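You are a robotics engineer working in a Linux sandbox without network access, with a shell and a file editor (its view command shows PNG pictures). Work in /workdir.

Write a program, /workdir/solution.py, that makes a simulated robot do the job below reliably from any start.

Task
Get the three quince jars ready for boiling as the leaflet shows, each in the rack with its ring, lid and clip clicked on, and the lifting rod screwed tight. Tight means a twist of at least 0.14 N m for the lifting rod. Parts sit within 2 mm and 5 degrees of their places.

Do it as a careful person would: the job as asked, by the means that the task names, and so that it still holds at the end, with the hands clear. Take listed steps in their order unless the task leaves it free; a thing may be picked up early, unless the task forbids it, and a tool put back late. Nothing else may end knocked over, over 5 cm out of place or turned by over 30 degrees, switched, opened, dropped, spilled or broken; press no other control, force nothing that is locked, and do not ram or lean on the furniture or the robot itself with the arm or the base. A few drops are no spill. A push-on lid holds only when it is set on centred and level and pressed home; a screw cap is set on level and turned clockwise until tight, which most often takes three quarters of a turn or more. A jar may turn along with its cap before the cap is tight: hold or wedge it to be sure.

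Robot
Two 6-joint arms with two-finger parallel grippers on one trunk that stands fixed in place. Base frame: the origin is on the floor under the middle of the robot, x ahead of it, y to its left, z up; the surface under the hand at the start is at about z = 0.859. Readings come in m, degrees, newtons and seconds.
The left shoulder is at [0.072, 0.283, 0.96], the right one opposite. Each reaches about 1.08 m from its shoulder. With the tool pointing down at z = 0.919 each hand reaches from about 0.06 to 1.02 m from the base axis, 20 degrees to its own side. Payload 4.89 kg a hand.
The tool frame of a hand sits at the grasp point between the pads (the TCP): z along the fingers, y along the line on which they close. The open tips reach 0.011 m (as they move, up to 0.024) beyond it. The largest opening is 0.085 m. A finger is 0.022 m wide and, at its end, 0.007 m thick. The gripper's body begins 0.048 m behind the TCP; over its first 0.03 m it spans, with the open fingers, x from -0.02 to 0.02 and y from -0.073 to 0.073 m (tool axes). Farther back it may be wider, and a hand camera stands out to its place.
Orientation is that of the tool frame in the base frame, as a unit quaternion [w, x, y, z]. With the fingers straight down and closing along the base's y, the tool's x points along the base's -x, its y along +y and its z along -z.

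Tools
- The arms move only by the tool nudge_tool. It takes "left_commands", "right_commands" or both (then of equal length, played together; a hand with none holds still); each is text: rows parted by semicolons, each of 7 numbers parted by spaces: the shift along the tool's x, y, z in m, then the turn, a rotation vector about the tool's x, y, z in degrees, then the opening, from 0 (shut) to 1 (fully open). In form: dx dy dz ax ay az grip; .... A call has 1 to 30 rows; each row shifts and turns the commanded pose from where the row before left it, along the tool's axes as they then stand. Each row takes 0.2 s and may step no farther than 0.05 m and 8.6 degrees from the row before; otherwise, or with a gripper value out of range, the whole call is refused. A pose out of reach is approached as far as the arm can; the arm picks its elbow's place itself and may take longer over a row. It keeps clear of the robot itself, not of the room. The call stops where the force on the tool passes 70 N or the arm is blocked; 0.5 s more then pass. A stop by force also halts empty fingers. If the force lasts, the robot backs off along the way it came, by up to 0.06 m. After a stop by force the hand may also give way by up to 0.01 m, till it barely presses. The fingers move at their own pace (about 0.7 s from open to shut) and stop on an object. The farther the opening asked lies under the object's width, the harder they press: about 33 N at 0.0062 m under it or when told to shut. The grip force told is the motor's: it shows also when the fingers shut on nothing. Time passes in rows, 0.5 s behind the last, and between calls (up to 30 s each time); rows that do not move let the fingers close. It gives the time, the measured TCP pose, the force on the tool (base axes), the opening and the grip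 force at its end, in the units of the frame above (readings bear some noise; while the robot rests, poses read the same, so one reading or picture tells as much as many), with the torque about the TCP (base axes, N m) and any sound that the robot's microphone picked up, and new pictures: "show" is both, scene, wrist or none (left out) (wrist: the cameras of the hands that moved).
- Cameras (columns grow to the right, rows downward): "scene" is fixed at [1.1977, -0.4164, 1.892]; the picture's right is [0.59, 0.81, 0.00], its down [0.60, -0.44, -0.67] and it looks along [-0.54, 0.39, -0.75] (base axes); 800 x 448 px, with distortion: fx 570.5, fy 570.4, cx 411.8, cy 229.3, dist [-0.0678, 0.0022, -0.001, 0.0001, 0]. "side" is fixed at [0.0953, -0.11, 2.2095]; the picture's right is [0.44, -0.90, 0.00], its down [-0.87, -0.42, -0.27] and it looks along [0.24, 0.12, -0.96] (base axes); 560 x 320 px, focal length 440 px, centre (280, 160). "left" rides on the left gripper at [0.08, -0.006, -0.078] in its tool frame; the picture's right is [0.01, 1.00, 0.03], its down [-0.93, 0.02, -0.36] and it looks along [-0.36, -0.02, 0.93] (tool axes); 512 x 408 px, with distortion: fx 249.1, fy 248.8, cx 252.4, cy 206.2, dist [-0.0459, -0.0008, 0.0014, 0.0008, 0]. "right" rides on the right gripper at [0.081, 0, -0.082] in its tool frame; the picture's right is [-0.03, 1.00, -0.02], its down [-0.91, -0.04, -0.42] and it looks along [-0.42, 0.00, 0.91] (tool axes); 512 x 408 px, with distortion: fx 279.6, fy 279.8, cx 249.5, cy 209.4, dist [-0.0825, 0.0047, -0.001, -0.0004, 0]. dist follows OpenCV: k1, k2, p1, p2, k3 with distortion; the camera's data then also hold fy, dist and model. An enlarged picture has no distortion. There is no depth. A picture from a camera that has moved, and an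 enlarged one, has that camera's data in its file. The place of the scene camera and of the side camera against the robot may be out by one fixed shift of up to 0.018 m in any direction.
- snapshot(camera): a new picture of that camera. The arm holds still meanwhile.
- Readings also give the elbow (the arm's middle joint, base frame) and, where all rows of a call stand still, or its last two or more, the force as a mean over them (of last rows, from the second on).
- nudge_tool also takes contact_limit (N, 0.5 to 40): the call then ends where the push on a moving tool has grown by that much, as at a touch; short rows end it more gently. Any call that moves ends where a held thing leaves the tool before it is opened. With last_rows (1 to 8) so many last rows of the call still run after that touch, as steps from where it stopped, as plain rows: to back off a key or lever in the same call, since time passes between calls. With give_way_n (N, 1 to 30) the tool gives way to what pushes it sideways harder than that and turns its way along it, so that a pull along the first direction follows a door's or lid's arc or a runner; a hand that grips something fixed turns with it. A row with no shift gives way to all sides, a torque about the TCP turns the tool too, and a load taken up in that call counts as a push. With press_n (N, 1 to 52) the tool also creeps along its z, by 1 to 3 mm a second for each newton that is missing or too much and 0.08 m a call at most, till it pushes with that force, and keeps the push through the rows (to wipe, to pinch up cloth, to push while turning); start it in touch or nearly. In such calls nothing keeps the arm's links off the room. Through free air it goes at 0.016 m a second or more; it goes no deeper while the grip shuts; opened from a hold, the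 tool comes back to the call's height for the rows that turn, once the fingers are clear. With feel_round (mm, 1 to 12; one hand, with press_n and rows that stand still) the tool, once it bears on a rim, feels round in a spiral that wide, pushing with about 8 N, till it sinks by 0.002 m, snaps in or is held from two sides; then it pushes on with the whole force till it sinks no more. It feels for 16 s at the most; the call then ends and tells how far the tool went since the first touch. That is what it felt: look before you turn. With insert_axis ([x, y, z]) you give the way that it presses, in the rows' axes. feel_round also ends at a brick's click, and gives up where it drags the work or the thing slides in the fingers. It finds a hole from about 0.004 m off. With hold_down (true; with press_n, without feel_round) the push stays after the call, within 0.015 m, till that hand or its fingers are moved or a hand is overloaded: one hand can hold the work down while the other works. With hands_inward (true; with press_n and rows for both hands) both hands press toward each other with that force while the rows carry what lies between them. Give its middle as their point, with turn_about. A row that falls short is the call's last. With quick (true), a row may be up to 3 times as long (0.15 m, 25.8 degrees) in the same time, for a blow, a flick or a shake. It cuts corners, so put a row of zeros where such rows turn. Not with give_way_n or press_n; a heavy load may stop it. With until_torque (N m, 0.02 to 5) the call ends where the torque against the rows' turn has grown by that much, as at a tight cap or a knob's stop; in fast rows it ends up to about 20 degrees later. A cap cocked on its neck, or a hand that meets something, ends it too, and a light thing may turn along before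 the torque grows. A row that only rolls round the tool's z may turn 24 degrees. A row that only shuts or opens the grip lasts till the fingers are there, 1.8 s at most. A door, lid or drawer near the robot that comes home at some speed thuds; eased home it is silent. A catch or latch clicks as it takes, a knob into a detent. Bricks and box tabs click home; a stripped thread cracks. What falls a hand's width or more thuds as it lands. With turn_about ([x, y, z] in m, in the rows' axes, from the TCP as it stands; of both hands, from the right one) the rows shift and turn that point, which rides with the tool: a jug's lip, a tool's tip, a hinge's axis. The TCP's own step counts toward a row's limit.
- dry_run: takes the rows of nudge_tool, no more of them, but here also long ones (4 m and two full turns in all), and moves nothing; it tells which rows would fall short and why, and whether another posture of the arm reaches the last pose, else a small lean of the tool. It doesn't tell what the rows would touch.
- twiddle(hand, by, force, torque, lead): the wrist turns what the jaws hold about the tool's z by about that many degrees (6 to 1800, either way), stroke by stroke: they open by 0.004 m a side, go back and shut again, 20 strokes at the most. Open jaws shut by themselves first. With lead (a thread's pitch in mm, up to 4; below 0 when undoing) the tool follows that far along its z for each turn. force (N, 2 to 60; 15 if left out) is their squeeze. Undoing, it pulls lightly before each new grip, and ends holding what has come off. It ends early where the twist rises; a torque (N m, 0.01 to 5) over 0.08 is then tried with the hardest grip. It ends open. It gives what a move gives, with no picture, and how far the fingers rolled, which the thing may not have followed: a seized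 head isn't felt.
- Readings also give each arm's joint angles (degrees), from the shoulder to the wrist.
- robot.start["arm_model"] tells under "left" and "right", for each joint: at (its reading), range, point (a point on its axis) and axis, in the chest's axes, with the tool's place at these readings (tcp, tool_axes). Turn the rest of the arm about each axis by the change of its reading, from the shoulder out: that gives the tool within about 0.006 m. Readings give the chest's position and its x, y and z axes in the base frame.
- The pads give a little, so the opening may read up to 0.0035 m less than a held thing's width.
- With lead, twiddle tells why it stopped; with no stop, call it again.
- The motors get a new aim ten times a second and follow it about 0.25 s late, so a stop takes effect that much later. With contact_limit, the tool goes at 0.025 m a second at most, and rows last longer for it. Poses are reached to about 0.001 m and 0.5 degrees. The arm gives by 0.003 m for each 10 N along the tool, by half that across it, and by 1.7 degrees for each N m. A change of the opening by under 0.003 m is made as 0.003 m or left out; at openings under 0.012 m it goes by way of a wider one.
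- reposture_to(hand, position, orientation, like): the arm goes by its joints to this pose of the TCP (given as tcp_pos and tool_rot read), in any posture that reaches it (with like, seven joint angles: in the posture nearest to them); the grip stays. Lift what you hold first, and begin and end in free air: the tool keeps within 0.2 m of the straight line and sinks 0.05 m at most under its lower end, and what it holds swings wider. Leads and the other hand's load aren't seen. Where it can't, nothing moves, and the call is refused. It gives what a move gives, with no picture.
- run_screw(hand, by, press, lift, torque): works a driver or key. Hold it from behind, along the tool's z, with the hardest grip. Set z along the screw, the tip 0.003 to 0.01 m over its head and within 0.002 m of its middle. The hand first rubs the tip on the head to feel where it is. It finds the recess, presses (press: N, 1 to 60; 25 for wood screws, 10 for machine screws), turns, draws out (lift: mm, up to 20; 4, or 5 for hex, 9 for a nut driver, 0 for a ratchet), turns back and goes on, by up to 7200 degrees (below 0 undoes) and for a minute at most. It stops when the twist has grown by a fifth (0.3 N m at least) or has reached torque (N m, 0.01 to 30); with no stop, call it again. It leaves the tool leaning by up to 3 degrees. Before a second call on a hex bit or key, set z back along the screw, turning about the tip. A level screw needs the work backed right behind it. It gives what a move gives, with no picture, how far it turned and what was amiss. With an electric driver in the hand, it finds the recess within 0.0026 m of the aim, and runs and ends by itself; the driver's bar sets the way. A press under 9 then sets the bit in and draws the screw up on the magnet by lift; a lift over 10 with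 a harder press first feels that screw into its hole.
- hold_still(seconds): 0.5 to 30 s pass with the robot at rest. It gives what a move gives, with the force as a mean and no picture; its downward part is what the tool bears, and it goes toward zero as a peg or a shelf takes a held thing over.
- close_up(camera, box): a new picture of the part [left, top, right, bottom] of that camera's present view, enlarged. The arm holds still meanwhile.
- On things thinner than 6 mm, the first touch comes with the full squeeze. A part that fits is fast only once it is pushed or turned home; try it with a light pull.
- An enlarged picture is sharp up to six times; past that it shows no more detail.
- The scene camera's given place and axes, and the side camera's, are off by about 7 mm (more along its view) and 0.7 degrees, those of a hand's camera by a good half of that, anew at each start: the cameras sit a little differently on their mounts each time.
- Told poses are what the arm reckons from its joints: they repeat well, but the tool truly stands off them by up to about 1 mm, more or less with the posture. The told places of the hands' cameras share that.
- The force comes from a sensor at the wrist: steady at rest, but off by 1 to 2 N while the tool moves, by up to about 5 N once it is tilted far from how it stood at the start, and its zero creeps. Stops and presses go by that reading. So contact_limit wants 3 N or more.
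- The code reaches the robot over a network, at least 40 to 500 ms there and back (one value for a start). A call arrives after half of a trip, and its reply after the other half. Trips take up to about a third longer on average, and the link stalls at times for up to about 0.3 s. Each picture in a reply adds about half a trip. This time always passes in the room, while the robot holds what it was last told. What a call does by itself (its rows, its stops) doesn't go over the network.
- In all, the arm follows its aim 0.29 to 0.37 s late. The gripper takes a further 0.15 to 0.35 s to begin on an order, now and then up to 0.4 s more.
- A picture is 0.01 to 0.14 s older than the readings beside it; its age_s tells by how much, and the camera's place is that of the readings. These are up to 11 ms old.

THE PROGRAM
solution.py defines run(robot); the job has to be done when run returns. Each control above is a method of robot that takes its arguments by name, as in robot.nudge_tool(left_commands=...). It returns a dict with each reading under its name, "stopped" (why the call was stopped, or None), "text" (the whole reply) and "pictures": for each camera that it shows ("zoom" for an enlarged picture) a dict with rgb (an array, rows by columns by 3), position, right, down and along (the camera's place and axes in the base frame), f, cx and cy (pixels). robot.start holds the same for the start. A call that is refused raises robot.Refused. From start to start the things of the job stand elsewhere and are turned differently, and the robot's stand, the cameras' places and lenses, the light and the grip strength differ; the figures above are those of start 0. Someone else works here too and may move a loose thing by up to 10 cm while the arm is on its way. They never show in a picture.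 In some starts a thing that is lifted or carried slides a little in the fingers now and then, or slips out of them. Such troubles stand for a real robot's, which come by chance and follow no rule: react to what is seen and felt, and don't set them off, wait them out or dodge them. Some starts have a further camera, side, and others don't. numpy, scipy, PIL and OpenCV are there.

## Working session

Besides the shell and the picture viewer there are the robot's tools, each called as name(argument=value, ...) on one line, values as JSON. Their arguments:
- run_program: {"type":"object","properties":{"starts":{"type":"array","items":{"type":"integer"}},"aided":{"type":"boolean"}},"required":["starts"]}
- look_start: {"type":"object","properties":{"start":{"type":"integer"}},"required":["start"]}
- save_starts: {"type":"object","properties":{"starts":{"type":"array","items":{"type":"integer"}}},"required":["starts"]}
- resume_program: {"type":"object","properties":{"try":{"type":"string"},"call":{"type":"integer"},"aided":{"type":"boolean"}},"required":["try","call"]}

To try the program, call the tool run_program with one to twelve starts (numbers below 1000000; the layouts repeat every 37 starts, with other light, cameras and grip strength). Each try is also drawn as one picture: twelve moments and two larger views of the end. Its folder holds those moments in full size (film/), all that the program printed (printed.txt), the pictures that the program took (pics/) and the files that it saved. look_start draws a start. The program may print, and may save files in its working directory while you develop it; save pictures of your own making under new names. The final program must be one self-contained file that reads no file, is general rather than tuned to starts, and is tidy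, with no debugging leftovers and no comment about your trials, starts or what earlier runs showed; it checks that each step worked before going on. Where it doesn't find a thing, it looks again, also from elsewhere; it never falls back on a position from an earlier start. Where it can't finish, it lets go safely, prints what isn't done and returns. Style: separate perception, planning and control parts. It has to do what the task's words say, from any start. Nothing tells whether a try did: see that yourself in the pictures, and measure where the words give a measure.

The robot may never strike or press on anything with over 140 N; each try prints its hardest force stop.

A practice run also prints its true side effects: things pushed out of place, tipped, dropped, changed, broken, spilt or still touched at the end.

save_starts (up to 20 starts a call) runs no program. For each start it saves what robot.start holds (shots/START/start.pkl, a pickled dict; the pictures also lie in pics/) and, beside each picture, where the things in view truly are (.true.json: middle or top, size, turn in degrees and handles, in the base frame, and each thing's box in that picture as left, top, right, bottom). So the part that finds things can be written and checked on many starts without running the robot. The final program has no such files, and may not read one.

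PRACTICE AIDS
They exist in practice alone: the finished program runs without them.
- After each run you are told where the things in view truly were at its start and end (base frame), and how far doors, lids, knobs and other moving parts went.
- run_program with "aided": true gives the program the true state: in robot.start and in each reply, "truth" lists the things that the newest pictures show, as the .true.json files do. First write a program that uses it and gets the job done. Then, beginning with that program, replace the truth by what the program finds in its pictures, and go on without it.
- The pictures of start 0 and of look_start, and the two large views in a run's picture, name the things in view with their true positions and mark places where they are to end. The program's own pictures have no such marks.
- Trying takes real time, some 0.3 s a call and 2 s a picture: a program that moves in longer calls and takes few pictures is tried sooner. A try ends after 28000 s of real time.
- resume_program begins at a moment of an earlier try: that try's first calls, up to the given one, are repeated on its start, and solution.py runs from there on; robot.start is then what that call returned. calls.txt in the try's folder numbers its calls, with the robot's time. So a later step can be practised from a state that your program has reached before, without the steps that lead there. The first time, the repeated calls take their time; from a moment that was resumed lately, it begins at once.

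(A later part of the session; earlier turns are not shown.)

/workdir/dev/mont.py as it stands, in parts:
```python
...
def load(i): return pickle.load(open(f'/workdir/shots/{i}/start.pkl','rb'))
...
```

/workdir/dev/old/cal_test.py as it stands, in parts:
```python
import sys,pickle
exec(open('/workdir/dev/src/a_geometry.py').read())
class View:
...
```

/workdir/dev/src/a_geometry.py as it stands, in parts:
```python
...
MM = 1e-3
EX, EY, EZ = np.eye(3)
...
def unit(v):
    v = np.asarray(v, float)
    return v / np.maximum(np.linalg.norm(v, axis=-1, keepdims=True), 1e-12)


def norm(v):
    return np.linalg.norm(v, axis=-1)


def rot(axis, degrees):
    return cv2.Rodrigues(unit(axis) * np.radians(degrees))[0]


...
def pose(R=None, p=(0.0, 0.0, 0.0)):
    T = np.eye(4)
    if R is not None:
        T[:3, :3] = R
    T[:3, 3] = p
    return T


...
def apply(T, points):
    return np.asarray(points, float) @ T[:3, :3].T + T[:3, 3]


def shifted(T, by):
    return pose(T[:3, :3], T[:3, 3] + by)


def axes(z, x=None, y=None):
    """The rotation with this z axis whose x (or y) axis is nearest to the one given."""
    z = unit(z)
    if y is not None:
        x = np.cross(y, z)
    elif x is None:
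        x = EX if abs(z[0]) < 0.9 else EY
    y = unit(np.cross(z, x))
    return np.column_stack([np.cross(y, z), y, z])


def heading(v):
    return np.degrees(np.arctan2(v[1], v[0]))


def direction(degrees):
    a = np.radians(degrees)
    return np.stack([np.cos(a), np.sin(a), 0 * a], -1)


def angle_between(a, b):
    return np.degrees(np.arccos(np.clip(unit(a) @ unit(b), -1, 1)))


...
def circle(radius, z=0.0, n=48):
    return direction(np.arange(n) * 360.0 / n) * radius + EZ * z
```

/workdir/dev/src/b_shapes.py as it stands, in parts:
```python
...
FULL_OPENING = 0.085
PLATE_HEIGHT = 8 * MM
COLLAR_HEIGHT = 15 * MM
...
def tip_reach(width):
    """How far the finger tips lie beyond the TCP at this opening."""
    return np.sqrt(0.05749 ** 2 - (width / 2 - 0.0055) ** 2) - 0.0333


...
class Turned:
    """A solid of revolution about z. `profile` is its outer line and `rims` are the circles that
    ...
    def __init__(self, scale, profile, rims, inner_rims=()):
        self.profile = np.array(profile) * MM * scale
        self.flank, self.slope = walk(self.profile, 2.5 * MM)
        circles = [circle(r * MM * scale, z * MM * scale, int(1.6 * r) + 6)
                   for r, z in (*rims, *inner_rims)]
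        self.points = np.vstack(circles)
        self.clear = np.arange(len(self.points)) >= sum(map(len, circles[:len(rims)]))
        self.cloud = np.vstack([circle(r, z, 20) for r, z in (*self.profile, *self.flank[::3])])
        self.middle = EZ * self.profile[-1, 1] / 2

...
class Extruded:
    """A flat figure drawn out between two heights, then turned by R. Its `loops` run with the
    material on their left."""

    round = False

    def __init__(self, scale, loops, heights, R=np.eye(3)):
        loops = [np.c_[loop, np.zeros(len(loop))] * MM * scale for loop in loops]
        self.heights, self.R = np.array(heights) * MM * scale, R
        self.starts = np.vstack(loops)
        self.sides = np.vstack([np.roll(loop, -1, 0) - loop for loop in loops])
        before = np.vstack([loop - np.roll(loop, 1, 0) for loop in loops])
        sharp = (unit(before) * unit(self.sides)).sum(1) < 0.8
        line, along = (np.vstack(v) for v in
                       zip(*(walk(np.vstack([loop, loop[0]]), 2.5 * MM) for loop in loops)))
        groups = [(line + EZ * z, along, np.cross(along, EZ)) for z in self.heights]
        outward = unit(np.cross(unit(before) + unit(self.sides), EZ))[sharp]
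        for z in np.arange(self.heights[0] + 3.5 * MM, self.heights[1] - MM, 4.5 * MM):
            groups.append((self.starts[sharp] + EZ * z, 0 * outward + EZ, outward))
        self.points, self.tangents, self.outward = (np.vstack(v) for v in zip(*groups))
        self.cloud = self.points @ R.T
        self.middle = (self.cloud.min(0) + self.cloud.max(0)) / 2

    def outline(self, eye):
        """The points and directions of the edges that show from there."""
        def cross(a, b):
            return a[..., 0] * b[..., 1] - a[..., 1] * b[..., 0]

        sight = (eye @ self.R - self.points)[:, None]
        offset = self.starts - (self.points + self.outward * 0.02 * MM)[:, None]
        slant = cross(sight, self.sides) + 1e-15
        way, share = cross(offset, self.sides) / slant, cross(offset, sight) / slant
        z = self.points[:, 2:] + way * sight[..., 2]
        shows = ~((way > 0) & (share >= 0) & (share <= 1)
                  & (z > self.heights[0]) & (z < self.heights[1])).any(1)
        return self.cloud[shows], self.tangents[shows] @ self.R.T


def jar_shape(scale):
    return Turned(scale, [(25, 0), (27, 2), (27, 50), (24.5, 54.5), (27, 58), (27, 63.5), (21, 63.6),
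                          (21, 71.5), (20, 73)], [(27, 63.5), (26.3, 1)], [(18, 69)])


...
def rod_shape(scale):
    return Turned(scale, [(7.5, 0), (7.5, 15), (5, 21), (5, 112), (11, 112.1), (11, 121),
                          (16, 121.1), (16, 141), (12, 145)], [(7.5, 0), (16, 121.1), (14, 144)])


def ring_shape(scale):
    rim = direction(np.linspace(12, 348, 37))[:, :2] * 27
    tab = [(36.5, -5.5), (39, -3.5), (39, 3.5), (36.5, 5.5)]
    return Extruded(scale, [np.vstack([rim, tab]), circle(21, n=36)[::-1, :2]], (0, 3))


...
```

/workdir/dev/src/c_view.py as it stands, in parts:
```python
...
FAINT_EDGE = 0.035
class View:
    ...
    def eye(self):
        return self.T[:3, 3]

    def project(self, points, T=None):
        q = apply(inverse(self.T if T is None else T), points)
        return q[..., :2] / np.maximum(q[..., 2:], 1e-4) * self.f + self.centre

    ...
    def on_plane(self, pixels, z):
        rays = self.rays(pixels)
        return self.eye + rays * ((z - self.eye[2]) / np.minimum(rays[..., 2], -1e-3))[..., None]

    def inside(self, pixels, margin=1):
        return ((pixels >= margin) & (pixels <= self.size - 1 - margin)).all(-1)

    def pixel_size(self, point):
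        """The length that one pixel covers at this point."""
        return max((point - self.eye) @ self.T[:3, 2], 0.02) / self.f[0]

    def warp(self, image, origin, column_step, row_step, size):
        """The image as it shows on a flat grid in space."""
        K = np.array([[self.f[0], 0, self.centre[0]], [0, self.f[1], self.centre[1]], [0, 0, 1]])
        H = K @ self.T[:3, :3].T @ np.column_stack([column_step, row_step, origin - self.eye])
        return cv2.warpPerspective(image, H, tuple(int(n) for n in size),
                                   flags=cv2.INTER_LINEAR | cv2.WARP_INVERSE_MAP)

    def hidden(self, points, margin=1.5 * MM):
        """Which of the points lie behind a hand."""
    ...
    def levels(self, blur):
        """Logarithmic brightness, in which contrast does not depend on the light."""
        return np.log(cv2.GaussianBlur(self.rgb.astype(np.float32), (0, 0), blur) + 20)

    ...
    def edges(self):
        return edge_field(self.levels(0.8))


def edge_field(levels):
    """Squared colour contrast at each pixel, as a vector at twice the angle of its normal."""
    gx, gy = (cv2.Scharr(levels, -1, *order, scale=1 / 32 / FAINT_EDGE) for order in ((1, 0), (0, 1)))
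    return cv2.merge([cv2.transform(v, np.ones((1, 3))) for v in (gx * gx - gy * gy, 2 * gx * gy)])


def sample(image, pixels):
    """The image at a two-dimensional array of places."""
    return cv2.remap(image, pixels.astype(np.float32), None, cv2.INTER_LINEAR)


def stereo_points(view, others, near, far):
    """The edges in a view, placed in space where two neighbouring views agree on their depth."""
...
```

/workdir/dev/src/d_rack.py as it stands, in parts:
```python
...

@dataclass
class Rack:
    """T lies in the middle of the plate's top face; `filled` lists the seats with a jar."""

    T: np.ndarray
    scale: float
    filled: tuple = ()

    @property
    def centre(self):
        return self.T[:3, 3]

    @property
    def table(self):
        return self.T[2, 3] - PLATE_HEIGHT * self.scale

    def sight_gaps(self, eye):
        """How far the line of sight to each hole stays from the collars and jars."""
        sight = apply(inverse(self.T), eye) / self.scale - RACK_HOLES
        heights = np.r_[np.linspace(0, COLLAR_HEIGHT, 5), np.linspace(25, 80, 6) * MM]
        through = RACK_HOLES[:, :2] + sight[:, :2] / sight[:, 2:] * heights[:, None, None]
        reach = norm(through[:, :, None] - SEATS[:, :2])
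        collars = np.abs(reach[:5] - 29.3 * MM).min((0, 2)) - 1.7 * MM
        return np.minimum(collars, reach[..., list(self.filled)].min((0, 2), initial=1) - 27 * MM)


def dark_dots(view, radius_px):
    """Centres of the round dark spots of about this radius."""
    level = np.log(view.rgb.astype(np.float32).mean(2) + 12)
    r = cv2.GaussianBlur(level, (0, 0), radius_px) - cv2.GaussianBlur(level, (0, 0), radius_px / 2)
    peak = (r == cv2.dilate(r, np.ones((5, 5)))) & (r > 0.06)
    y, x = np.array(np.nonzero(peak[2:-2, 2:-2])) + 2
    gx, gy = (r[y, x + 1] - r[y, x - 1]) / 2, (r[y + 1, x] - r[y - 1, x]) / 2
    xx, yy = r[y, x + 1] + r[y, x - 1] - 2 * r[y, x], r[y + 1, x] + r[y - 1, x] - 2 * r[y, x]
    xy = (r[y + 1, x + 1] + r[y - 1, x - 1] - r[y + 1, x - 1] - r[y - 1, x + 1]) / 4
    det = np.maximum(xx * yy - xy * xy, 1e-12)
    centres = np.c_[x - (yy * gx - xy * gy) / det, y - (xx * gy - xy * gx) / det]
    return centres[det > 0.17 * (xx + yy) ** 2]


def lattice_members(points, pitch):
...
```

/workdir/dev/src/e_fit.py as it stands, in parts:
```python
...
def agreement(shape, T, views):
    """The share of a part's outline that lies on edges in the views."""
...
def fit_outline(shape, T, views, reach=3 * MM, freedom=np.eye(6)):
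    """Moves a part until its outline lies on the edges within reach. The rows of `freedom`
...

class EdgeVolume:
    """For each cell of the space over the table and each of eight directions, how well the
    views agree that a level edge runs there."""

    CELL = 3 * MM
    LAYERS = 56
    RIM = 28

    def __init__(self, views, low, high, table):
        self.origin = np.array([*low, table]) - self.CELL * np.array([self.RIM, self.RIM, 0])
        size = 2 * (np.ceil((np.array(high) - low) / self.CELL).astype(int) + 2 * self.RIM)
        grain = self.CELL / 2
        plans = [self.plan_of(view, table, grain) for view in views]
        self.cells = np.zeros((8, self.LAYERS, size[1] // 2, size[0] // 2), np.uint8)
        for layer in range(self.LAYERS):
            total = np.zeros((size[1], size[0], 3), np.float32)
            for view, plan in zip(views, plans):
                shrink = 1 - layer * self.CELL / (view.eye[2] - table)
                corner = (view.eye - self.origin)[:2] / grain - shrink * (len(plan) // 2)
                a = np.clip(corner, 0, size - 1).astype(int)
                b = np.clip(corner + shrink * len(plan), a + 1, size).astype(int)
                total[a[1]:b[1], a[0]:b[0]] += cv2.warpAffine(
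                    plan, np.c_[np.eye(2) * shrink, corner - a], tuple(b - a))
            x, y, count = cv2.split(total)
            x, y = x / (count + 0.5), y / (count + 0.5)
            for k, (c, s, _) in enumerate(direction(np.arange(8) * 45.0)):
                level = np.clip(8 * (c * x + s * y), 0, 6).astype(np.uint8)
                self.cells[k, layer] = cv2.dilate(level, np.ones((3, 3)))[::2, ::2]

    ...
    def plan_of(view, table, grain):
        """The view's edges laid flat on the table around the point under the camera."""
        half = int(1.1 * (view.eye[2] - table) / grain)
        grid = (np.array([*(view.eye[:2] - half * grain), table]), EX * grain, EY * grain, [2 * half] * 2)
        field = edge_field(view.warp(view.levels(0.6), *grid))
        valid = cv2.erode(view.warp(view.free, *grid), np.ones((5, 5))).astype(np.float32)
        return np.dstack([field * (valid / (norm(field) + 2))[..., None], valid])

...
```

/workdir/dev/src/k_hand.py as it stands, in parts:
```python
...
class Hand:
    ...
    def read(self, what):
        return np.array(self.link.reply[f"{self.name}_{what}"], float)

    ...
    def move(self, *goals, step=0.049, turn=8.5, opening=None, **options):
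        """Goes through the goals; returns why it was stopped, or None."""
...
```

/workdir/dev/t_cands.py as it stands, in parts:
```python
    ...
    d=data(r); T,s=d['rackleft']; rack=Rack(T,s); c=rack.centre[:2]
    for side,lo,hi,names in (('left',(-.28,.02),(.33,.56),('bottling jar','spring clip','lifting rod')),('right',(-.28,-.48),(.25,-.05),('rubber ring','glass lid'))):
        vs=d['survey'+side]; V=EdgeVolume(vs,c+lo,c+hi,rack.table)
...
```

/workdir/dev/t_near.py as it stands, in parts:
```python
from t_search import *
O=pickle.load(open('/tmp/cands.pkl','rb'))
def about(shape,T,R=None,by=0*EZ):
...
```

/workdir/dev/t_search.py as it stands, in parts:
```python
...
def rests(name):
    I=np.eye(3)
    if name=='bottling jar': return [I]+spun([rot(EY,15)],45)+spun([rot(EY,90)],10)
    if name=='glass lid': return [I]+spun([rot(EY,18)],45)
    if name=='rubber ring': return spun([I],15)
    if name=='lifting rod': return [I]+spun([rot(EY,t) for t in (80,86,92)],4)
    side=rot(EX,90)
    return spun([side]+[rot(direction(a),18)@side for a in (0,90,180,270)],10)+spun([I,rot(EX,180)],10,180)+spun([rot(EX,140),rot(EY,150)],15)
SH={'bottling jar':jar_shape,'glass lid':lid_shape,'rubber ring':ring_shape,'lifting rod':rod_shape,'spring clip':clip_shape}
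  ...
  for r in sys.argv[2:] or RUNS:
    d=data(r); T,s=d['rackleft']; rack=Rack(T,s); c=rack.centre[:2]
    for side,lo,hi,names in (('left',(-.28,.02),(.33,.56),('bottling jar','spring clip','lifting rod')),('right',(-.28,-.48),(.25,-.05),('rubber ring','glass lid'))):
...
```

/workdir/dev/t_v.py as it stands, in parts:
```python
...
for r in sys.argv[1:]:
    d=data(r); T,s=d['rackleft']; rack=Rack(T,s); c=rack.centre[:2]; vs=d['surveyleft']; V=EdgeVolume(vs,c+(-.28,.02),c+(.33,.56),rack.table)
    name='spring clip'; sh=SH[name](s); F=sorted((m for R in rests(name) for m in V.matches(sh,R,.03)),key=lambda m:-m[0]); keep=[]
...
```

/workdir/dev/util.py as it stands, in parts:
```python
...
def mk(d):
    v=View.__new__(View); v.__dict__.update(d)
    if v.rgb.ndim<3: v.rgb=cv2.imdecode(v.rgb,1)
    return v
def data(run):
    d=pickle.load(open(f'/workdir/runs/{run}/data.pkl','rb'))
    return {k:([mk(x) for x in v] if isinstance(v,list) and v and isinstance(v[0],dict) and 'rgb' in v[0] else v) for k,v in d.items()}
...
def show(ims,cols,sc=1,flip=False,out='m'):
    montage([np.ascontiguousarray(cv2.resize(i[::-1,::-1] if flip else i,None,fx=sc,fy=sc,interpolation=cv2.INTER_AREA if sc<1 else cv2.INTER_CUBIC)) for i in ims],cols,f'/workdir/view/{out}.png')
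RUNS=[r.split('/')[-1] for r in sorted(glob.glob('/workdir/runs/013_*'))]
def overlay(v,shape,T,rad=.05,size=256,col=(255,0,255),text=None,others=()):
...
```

View /workdir/view/m.png

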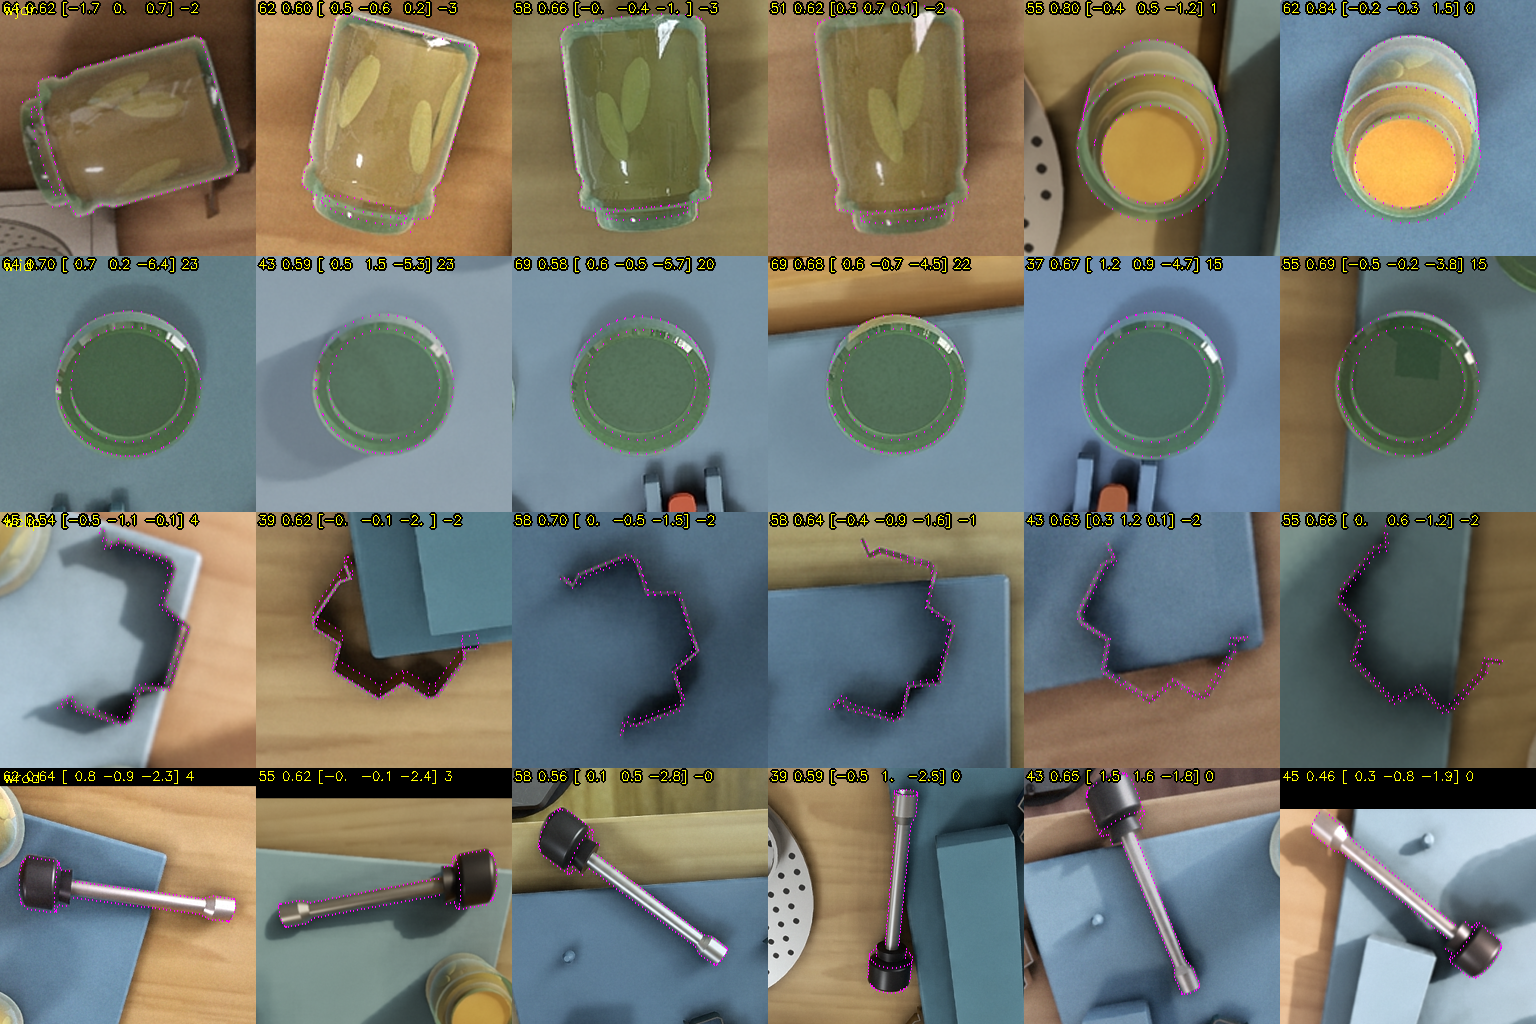

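```bash
cd /workdir/dev && cat > t_mod.py <<'E'
from t_search import *
O=pickle.load(open('/tmp/cands.pkl','rb'))
# mean edge picture of the lying rod, lying jar (in the plane through the axis facing the eye) and of the ring
def acc(items,xr,yr,res):
    S=0
    for v,T,s in items:
        m=np.sqrt(norm(v.edges)); m=m/(m+3)
        S=S+v.warp(m,apply(T,np.array([xr[0],yr[1],0])*MM*s),T[:3,0]*res*MM*s,-T[:3,1]*res*MM*s,((xr[1]-xr[0])/res,(yr[1]-yr[0])/res))
    return S/S.max()
def draw(S,xr,yr,res,lines):
    im=np.repeat((S*255).astype(np.uint8)[...,None],3,2)
    for x in range(int(np.ceil(xr[0]/5))*5,xr[1],5):
        c=int((x-xr[0])/res); im[::5,c]=(255,255,0); cv2.putText(im,str(x),(c,10),0,.35,(0,255,255))
    for y in range(int(np.ceil(yr[0]/5+.01))*5,yr[1],5):
        c=int((yr[1]-y)/res); im[c,::5]=(255,255,0); cv2.putText(im,str(y),(0,c),0,.35,(0,255,255))
    for l in lines: cv2.polylines(im,[np.round(np.c_[(l[:,0]-xr[0])/res,(yr[1]-l[:,1])/res]).astype(np.int32)],False,(255,0,0))
    return im
rod=[];jar=[]
for r in RUNS:
    d=data(r); s=d['rackleft'][1]
    for k in d:
        for name,L in (('lifting rod',rod),('bottling jar',jar)):
          if k.startswith('near '+name) and d['truth '+k]['tilt']>45:
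            t=d['truth '+k]; sh=SH[name](s); c=min(O[r,name],key=lambda c:norm(apply(c[2],sh.middle)-t['centre'])); P=fit_outline(sh,c[2],d[k])
            z=direction(heading(P[:3,2]))*np.sin(np.radians(t['tilt']))+EZ*np.cos(np.radians(t['tilt'])); P=pose(axes(z),t['centre']-z*sh.middle[2]); P=fit_outline(sh,P,d[k],MM,np.array([[*np.cross(z,EZ),0,0,0],[0,0,0,0,0,1]]))
            for v in d[k]:
                y=unit(np.cross(v.eye-t['centre'],P[:3,2])); L.append((v,pose(np.c_[P[:3,2],y,np.cross(P[:3,2],y)],P[:3,3]),s))
pr=lambda sh:[sh.profile[:,::-1]/MM*[1,k] for k in (1,-1)]
a=draw(acc(rod,(-6,152),(-20,20),.11),(-6,152),(-20,20),.11,pr(rod_shape(1))); b=draw(acc(jar,(-6,80),(-30,30),.15),(-6,80),(-30,30),.15,pr(jar_shape(1)))
d=pickle.load(open('../runs/005_start15/data.pkl','rb')); s=d['s']; vs=[mk(x) for x in d['shots']['ring']]
for v in vs: v.blockers=()
t=min([t for t in d['T0'] if t['name']=='rubber ring'],key=lambda t:norm(np.array(t['centre'])-vs[0].on_plane(vs[0].size/2,.89))); sh=ring_shape(s); R=rot(EZ,t['yaw']); P=pose(R,t['centre']-R@sh.middle); P2=fit_outline(sh,P,vs,2*MM); print(P[:3,3]*1e3,P2[:3,3]*1e3,P2[:3,2])
c=np.hstack([b]+[overlay(v,sh,P2,.036,400) for v in vs]); show([a,c],1)
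E
python3 t_mod.py
```

```text
[ 558.302 -104.51   888.575] [ 557.653 -104.506  889.109] [-0.024  0.005  1.   ]
```

View /workdir/view/m.png

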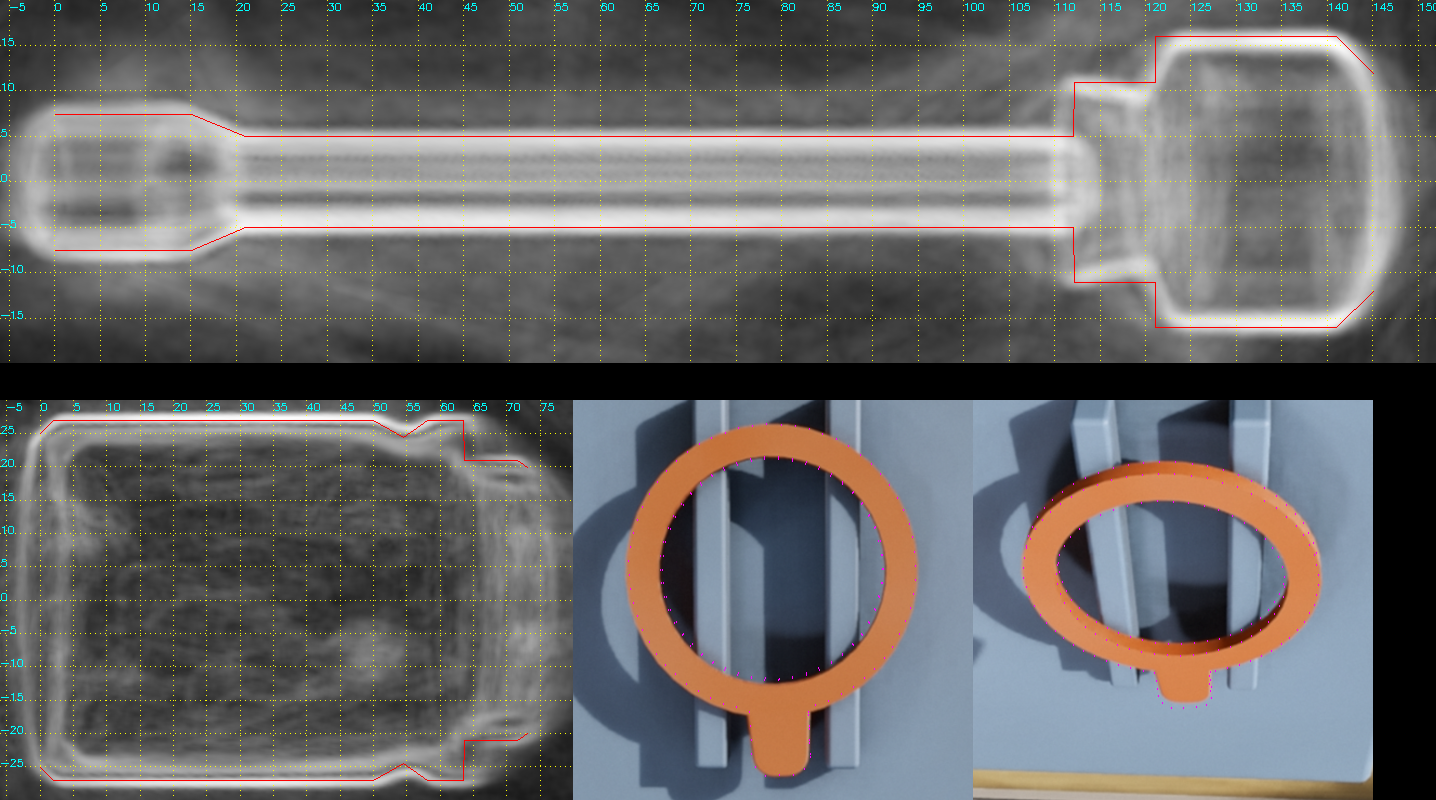

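```bash
cd /workdir && python3 - <<'E'
p='dev/src/b_shapes.py'; s=open(p).read()
s=s[:s.index("def jar_shape")]
s=s.replace("circle(r, z, 20) for r, z in (*self.profile, *self.flank[::3])","circle(r, z, int(1.5 * r / MM) + 4) for r, z in (*self.profile, *self.flank)")
s=s.replace('''    material on their left."""''','''    material on their left. Unless it is `shiny`, only its silhouette shows."""''').replace("heights, R=np.eye(3)):","heights, R=np.eye(3), shiny=False):").replace("self.heights, self.R = np.array(heights) * MM * scale, R","self.heights, self.R, self.shiny = np.array(heights) * MM * scale, R, shiny")
s=s.replace('''        return self.cloud[shows], self.tangents''','''        if not self.shiny:
            near_face = (self.points[:, 2] - self.heights.mean()) * sight[:, 0, 2] > 0
            shows &= ~near_face | ((self.outward * sight[:, 0]).sum(1) < 0)
        return self.cloud[shows], self.tangents''')
s=s.replace("PLATE_HEIGHT = 8","BOARD_HEIGHT = 12 * MM\nPLATE_HEIGHT = 8")
s+='''@dataclass
class Grip:
    """A way to hold a part. T is the TCP in the part's frame, and `gaps` are the rooms that may
    be left between each pad and the part on the way in, the best first."""

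    T: np.ndarray
    width: float
    cost: float
    placing: bool
    gaps: np.ndarray


@dataclass(eq=False)
class Part:
    """A kind of part. It lies about as one of `rests`. Its `swatch` points differ from their
    surroundings by one unit of `tint`, which weighs logarithmic red, green and blue. Fitted,
    its origin is `seat` over the rack's plate, and from `entry` higher it is clear to move."""

    name: str
    shape: object
    rests: list
    grips: list
    seat: float
    entry: float
    swatch: np.ndarray = None
    tint: tuple = None


def grips(scale, centre, closing, approach, width, depth, cost=0.0, placing=False, gaps=(8, 5, 2.5)):
    """The two grips that close on the centre with the finger tips `depth` beyond it (in mm)."""
    width *= MM * scale
    place = (centre + approach * depth) * MM * scale - approach * tip_reach(width)
    return [Grip(pose(axes(approach, y=side * closing), place), width, cost, placing,
                 np.array(gaps) * MM) for side in (1, -1)]


def round_grips(scale, z, lean, width, depth, cost=0.0):
    """Grips all round a turned part, coming in at `lean` from its top."""
    return [grip for closing in direction(np.arange(0, 360 if lean else 180, 15))
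            for grip in grips(scale, EZ * z, closing, rot(closing, lean) @ -EZ, width, depth, cost,
                              placing=not lean)]


def spun(turns, step, span=360):
    return [rot(EZ, yaw) @ R for R in turns for yaw in range(0, span, step)]


def jar(scale):
    shape = Turned(scale, [(25, 0), (27, 2), (27, 50), (24.5, 54.5), (27, 58), (27, 63.5), (21, 63.6),
                           (21, 71.5), (20, 73)], [(27, 63.5), (26.3, 1)], [(18, 69)])
    holds = round_grips(scale, 50, 0, 54, 8) + round_grips(scale, 14, 150, 54, 8, 1)
    for lean in (70, 90, 110):
        holds += round_grips(scale, 20, lean, 54, 9, 1)
    return Part("jar", shape, [np.eye(3)] + spun([rot(EY, 15)], 45) + spun([rot(EY, 90)], 10), holds,
                0.0, 17 * MM, np.vstack([circle(0.012, z, 8) for z in (0.02, 0.035, 0.05)]), (-5, 10, -5))


def ring(scale):
    rim = direction(np.linspace(12, 348, 37))[:, :2] * 27
    tab = [(36.5, -4.9), (38.5, -3), (38.5, 3), (36.5, 4.9)]
    shape = Extruded(scale, [np.vstack([rim, tab]), circle(21.3, n=36)[::-1, :2]], (0, 3))
    holds = [grips(scale, EX * (29 + 11 / scale), direction(90 + twist), -EZ, 11, 0, abs(twist) / 4,
                   placing=True, gaps=(2.2 + abs(twist) / 8,))[0] for twist in (0, -4, 4, -8, 8)]
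    return Part("ring", shape, spun([np.eye(3)] + spun([rot(EY, 22)], 60), 15), holds,
                63.6 * MM * scale, 11 * MM, circle(0.024, 0.003, 24) * scale, (2.5, -2.5, 0))


def lid(scale):
    shape = Turned(scale, [(27, 0), (27, 12.4), (25.5, 14)], [(27, 0)], [(26.8, 12.5), (21.7, 8.2)])
    holds = round_grips(scale, 7, 0, 54, 4) + round_grips(scale, 7, 0, 54, 1, 0.8)
    return Part("lid", shape, [np.eye(3)] + spun([rot(EY, 18)], 45), holds, 66.6 * MM * scale, 8 * MM,
                np.vstack([circle(r, 0.01, 12) for r in (0.01, 0.017)]), (-4, 8, -4))


def clip(scale):
    half = np.array([(31, -28.5), (26.5, -25.2), (29.2, -21.8), (29.2, -2.5), (27, 0), (15, 0),
                     (11, 11.2)])
    line = np.vstack([half, half[::-1] * [-1, 1]])
    outward = unit(np.diff(line, axis=0))[:, ::-1] * [1, -1]
    mitre = np.vstack([outward[0], outward]) + np.vstack([outward, outward[-1]])
    mitre /= (mitre ** 2).sum(1, keepdims=True)
    shape = Extruded(scale, [np.vstack([line + mitre, (line - mitre)[::-1]])], (-6, 6), rot(EX, 90), True)
    holds = grips(scale, EZ * 11, EY, -EZ, 12, 8, placing=True, gaps=(7, 4))
    for side, depth in itertools.product((EY, -EY), (4.5, 2, -0.5)):
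        shallow = (4.5 - depth) / 4
        for lean in (-20, 0, 20):
            holds += grips(scale, EZ * -11, EX, rot(EX, lean) @ side, 59.4, depth, 1 + shallow + abs(lean) / 40)
        for x in (-28.6, 28.6):
            holds += grips(scale, EX * x - EZ * 19, EX, side, 5.3, depth, 2.5 + shallow, gaps=(6, 3))
    for lean in (-148, -130, 130, 148):
        holds += grips(scale, EZ * -24, EX, rot(EX, lean) @ -EZ, 62.6, 8, 2)
    on_side = rot(EX, 90)
    rests = (spun([on_side] + [rot(direction(a), 18) @ on_side for a in range(0, 360, 90)], 10)
             + spun([np.eye(3), rot(EX, 180)], 10, 180)
             + spun([rot(EX, 50), rot(EX, 140), rot(EY, 25), rot(EY, 150)], 15))
    return Part("clip", shape, rests, holds, 81.2 * MM * scale, 31 * MM)


def rod(scale):
    shape = Turned(scale, [(7.5, 0), (7.5, 14), (5, 19), (5, 112), (10.6, 112.1), (9.3, 120.5),
                           (14, 121), (16, 124), (16, 140.5), (14.6, 143.3), (11, 145)],
                   [(7.5, 0), (5, 112), (12.5, 144.5)])
    holds = round_grips(scale, 133, 0, 32, 8)
    for z, lean, depth in itertools.product((34, 50, 66, 82, 96), (70, 90, 110), (7, 4, 2)):
        holds += round_grips(scale, z, lean, 10, depth, 1 + abs(z - 70) / 40 + (7 - depth) / 5)
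    return Part("rod", shape, [np.eye(3)] + spun([rot(EY, t) for t in (80, 86, 92)], 4), holds,
                11.5 * MM * scale, 13 * MM, circle(0.008, 0.133, 12) * scale, (-1, -1, -1))


'''
open(p,'w').write(s)
p='dev/src/c_view.py'; s=open(p).read()
s=s.replace("return edge_field(self.levels(0.8))","return edge_field(self.rgb, 0.8)")
a=s.index("def edge_field"); b=s.index("    return cv2.merge")
s=s[:a]+'''def edge_field(rgb, blur):
    """Squared colour contrast at each pixel, as a vector at twice the angle of its normal."""
    smooth = cv2.GaussianBlur(rgb.astype(np.float32), (0, 0), blur)
    faint = (cv2.blur(smooth, (15, 15)) + 20) * (32 * FAINT_EDGE)
    gx, gy = cv2.Scharr(smooth, -1, 1, 0) / faint, cv2.Scharr(smooth, -1, 0, 1) / faint
'''+s[b:]
open(p,'w').write(s)
p='dev/src/e_fit.py'; s=open(p).read()
s=s.replace("edge_field(view.warp(view.levels(0.6), *grid))","edge_field(view.warp(cv2.GaussianBlur(view.rgb, (0, 0), blur), *grid), 0.5)").replace("        field = edge_field(view.warp","        blur = 0.4 * grain / view.pixel_size(view.on_plane(view.size / 2, table))\n        field = edge_field(view.warp")
s=s.replace('''class EdgeVolume:''','''def best_fit(shape, T, views, reach=3 * MM):
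    """Fits a part from several starts around T; returns the best (agreement, pose)."""
    def fitted(start, reach):
        result = fit_outline(shape, start, views, reach)
        return agreement(shape, result, views), result

    best = max(fitted(T, reach), fitted(T, MM), key=lambda fit: fit[0])
    tilt = np.degrees(4.5 * MM / norm(shape.cloud - shape.middle).max())
    for _ in range(3):
        T, middle = best[1], apply(best[1], shape.middle)
        sight = axes(views[0].eye - middle)
        starts = [shifted(T, sight[:, 2] * side * 4 * MM) for side in (1, -1)]
        starts += [turned(T, rot(sight @ way, tilt), middle) for way in (EX, EY, -EX, -EY)]
        rival = max((fitted(start, 1.2 * MM) for start in starts), key=lambda fit: fit[0])
        if rival[0] < best[0] + 0.005:
            break
        best = rival
    return best


def colour_match(part, T, views):
    """How far the part's own colour stands out from its surroundings there, from 0 to 1."""
    if part.tint is None:
        return 1.0
    swatch, contrasts = apply(T, part.swatch), [0.0]
    for view in views:
        inner, outer = (np.median(np.log(sample(view.rgb, view.project(points)[None])[0] + 20.0) @ part.tint)
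                        for points in (swatch, swatch.mean(0) + circle(0.042, n=24)))
        contrasts += [inner - outer] * 2
    return float(np.clip(np.median(contrasts), 0, 1))


class EdgeVolume:''')
s=s.replace("        self.origin = np.array([*low, table])","        self.views = views\n        self.origin = np.array([*low, table])")
s=s.rstrip('\n')+'''

    def find(self, part, count, highest=0.03, taken=()):
        """The likeliest poses of such parts, as (quality, pose), away from the `taken` places."""
        shape, tried, found = part.shape, [], []
        matches = [match for R in part.rests for match in self.matches(shape, R, highest)]
        for score, T in sorted(matches, key=lambda match: -match[0]):
            middle = apply(T, shape.middle)
            if len(tried) == 3 * count:
                break
            if sum(norm(middle - other) < 0.025 for other in tried) < 3:
                tried.append(middle)
                views = [view for view in self.views if view.inside(view.project(middle), 20)
                         and sample(view.free, view.project(middle)[None, None]).all()]
                views = sorted(views, key=lambda view: norm(view.eye - middle))[:6]
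                T = fit_outline(shape, T, views)
                quality = (score + agreement(shape, T, views)) * (0.5 + 0.5 * colour_match(part, T, views))
                found.append((quality, T))
        distinct = []
        for quality, T in sorted(found, key=lambda entry: -entry[0]):
            middle = apply(T, shape.middle)
            if (all(norm(middle - apply(other, shape.middle)) > 0.02 for _, other in distinct)
                    and all(norm(middle - other) > 0.012 for other in taken)):
                distinct.append((quality, T))
        return distinct


def surroundings(views, part, T, table, scale):
    """Points of what stands around a part, and of the board's face, from three views of it."""
    view, board = views[1], table + BOARD_HEIGHT * scale
    middle = apply(T, part.shape.middle)
    points = stereo_points(view, views[::2], 0.11, 0.45)
    points = points[(points[:, 2] > board + 4 * MM) & (norm(points - middle) < 0.2)]
    x, y = np.mgrid[-27:28, -27:28].reshape(2, -1) * 3 * MM
    face = np.c_[x + middle[0], y + middle[1], np.full(len(x), board)]
    blue = [sample(v.levels(1.0), v.project(face)[None])[0] @ [-1, 0, 1] > -0.05 for v in views]
    points = np.vstack([points, face[np.all(blue, 0)]])
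    own = cKDTree(view.project(apply(T, part.shape.cloud)))
    return points[own.query(view.project(points))[0] * view.pixel_size(middle) > 3 * MM]


'''
open(p,'w').write(s)
p='dev/src/a_geometry.py'; s=open(p).read()
s=s.replace('''def axes(''','''def turned(T, R, about):
    return pose(R @ T[:3, :3], about + R @ (T[:3, 3] - about))


def backed(T, by):
    """The pose drawn back along its own z axis."""
    return shifted(T, -by * T[:3, 2])


def axes(''')
open(p,'w').write(s)
E
cat > dev/t_near.py <<'E'
import sys; sys.path.insert(0,'/workdir/dev')
from util import *
cv2.setNumThreads(1)
MK={'bottling jar':jar,'glass lid':lid,'rubber ring':ring,'lifting rod':rod,'spring clip':clip}
OUT=[]
for r in RUNS[int(sys.argv[1])::2]:
    d=data(r); T,s=d['rackleft']; rack=Rack(T,s); parts={n:f(s) for n,f in MK.items()}
    for k in d:
        if k.startswith('near '):
            t=d['truth '+k]; c=np.array(t['centre']); V=EdgeVolume(d[k],c[:2]-.08,c[:2]+.08,rack.table)
            for name in [t['name']]+[list(MK)[int(k.split()[-1])%5]]*(list(MK)[int(k.split()[-1])%5]!=t['name']):
                part=parts[name]; t0=time.time()
                for q,P in V.find(part,3):
                    m=apply(P,part.shape.middle); e=min(norm(m-x['centre']) for x in d['truth'] if x['name']==name)
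                    if name==t['name'] and norm(m-c)<.015:
                        sv=sorted([v for v in d['surveyleft' if name in('bottling jar','spring clip','lifting rod') else 'surveyright'] if v.inside(v.project(m),30) and not v.hidden(m[None],.01)[0] and norm((v.eye-m)[:2])>.13],key=lambda v:norm(v.eye-m))[:2]
                        a,P=best_fit(part.shape,P,d[k]+sv); OUT.append((r,k,name,'true',q,a,*((apply(P,part.shape.middle)-c)/MM),angle_between(P[:3,2],EZ)-t['tilt'],P))
                    elif e>.03: OUT.append((r,k,name,'false',q,agreement(part.shape,P,d[k]),0,0,0,0,P))
pickle.dump(OUT,open(f'/tmp/near{sys.argv[1]}.pkl','wb'))
E
cd dev; time (python3 t_near.py 0 & python3 t_near.py 1; wait); cat > t_near_sum.py <<'E'
import pickle,numpy as np
O=pickle.load(open('/tmp/near0.pkl','rb'))+pickle.load(open('/tmp/near1.pkl','rb'))
for n in sorted({o[2] for o in O}):
    for lab in ('true','false'):
        X=np.array([o[4:10] for o in O if o[2]==n and o[3]==lab]); print(n[-4:],lab,len(X),' | '.join(' '.join('%.2f'%v for v in np.percentile(X[:,i],[0,10,50,100] if lab=='true' else [50,90,100])) for i in range(6 if lab=='true' else 2)))
E
python3 t_near_sum.py
```

```text
 jar true 36 0.73 0.91 1.42 1.55 | 0.54 0.60 0.81 0.85 | -0.87 -0.50 0.16 0.74 | -0.99 -0.56 -0.02 1.40 | -1.26 -0.88 0.17 1.26 | -2.92 -2.15 0.26 0.96
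 jar false 252 0.28 0.39 0.78 | 0.24 0.32 0.51
 lid true 35 1.17 1.24 1.31 1.41 | 0.57 0.59 0.64 0.74 | -1.32 -1.14 0.03 1.18 | -1.14 -0.69 0.04 1.67 | -5.28 -4.73 -3.37 -0.12 | -5.69 1.23 3.75 20.19
 lid false 187 0.29 0.64 1.08 | 0.25 0.58 0.70
 rod true 12 0.92 0.96 1.15 1.27 | 0.49 0.51 0.58 0.63 | -0.79 -0.54 -0.05 0.90 | -0.71 -0.61 -0.03 1.10 | -1.72 -1.57 -0.83 0.32 | 0.06 0.34 0.92 1.68
 rod false 156 0.35 0.60 0.71 | 0.23 0.33 0.42
ring true 36 1.39 1.42 1.47 1.57 | 0.79 0.82 0.86 0.90 | -2.69 -1.10 -0.52 0.49 | -1.13 -0.76 0.23 1.34 | -0.46 0.35 1.50 3.05 | 0.40 1.24 1.58 3.14
ring false 93 0.30 0.60 0.85 | 0.26 0.65 0.69
clip true 36 0.58 1.00 1.16 1.32 | 0.33 0.55 0.63 0.75 | -0.76 -0.41 0.09 11.11 | -0.97 -0.63 -0.06 6.31 | -2.16 -1.49 -0.43 11.09 | -2.73 -1.79 -0.29 80.02
clip false 189 0.60 0.72 0.89 | 0.26 0.38 0.55
real	1m8.782s
user	2m14.463s
sys	0m0.528s
```

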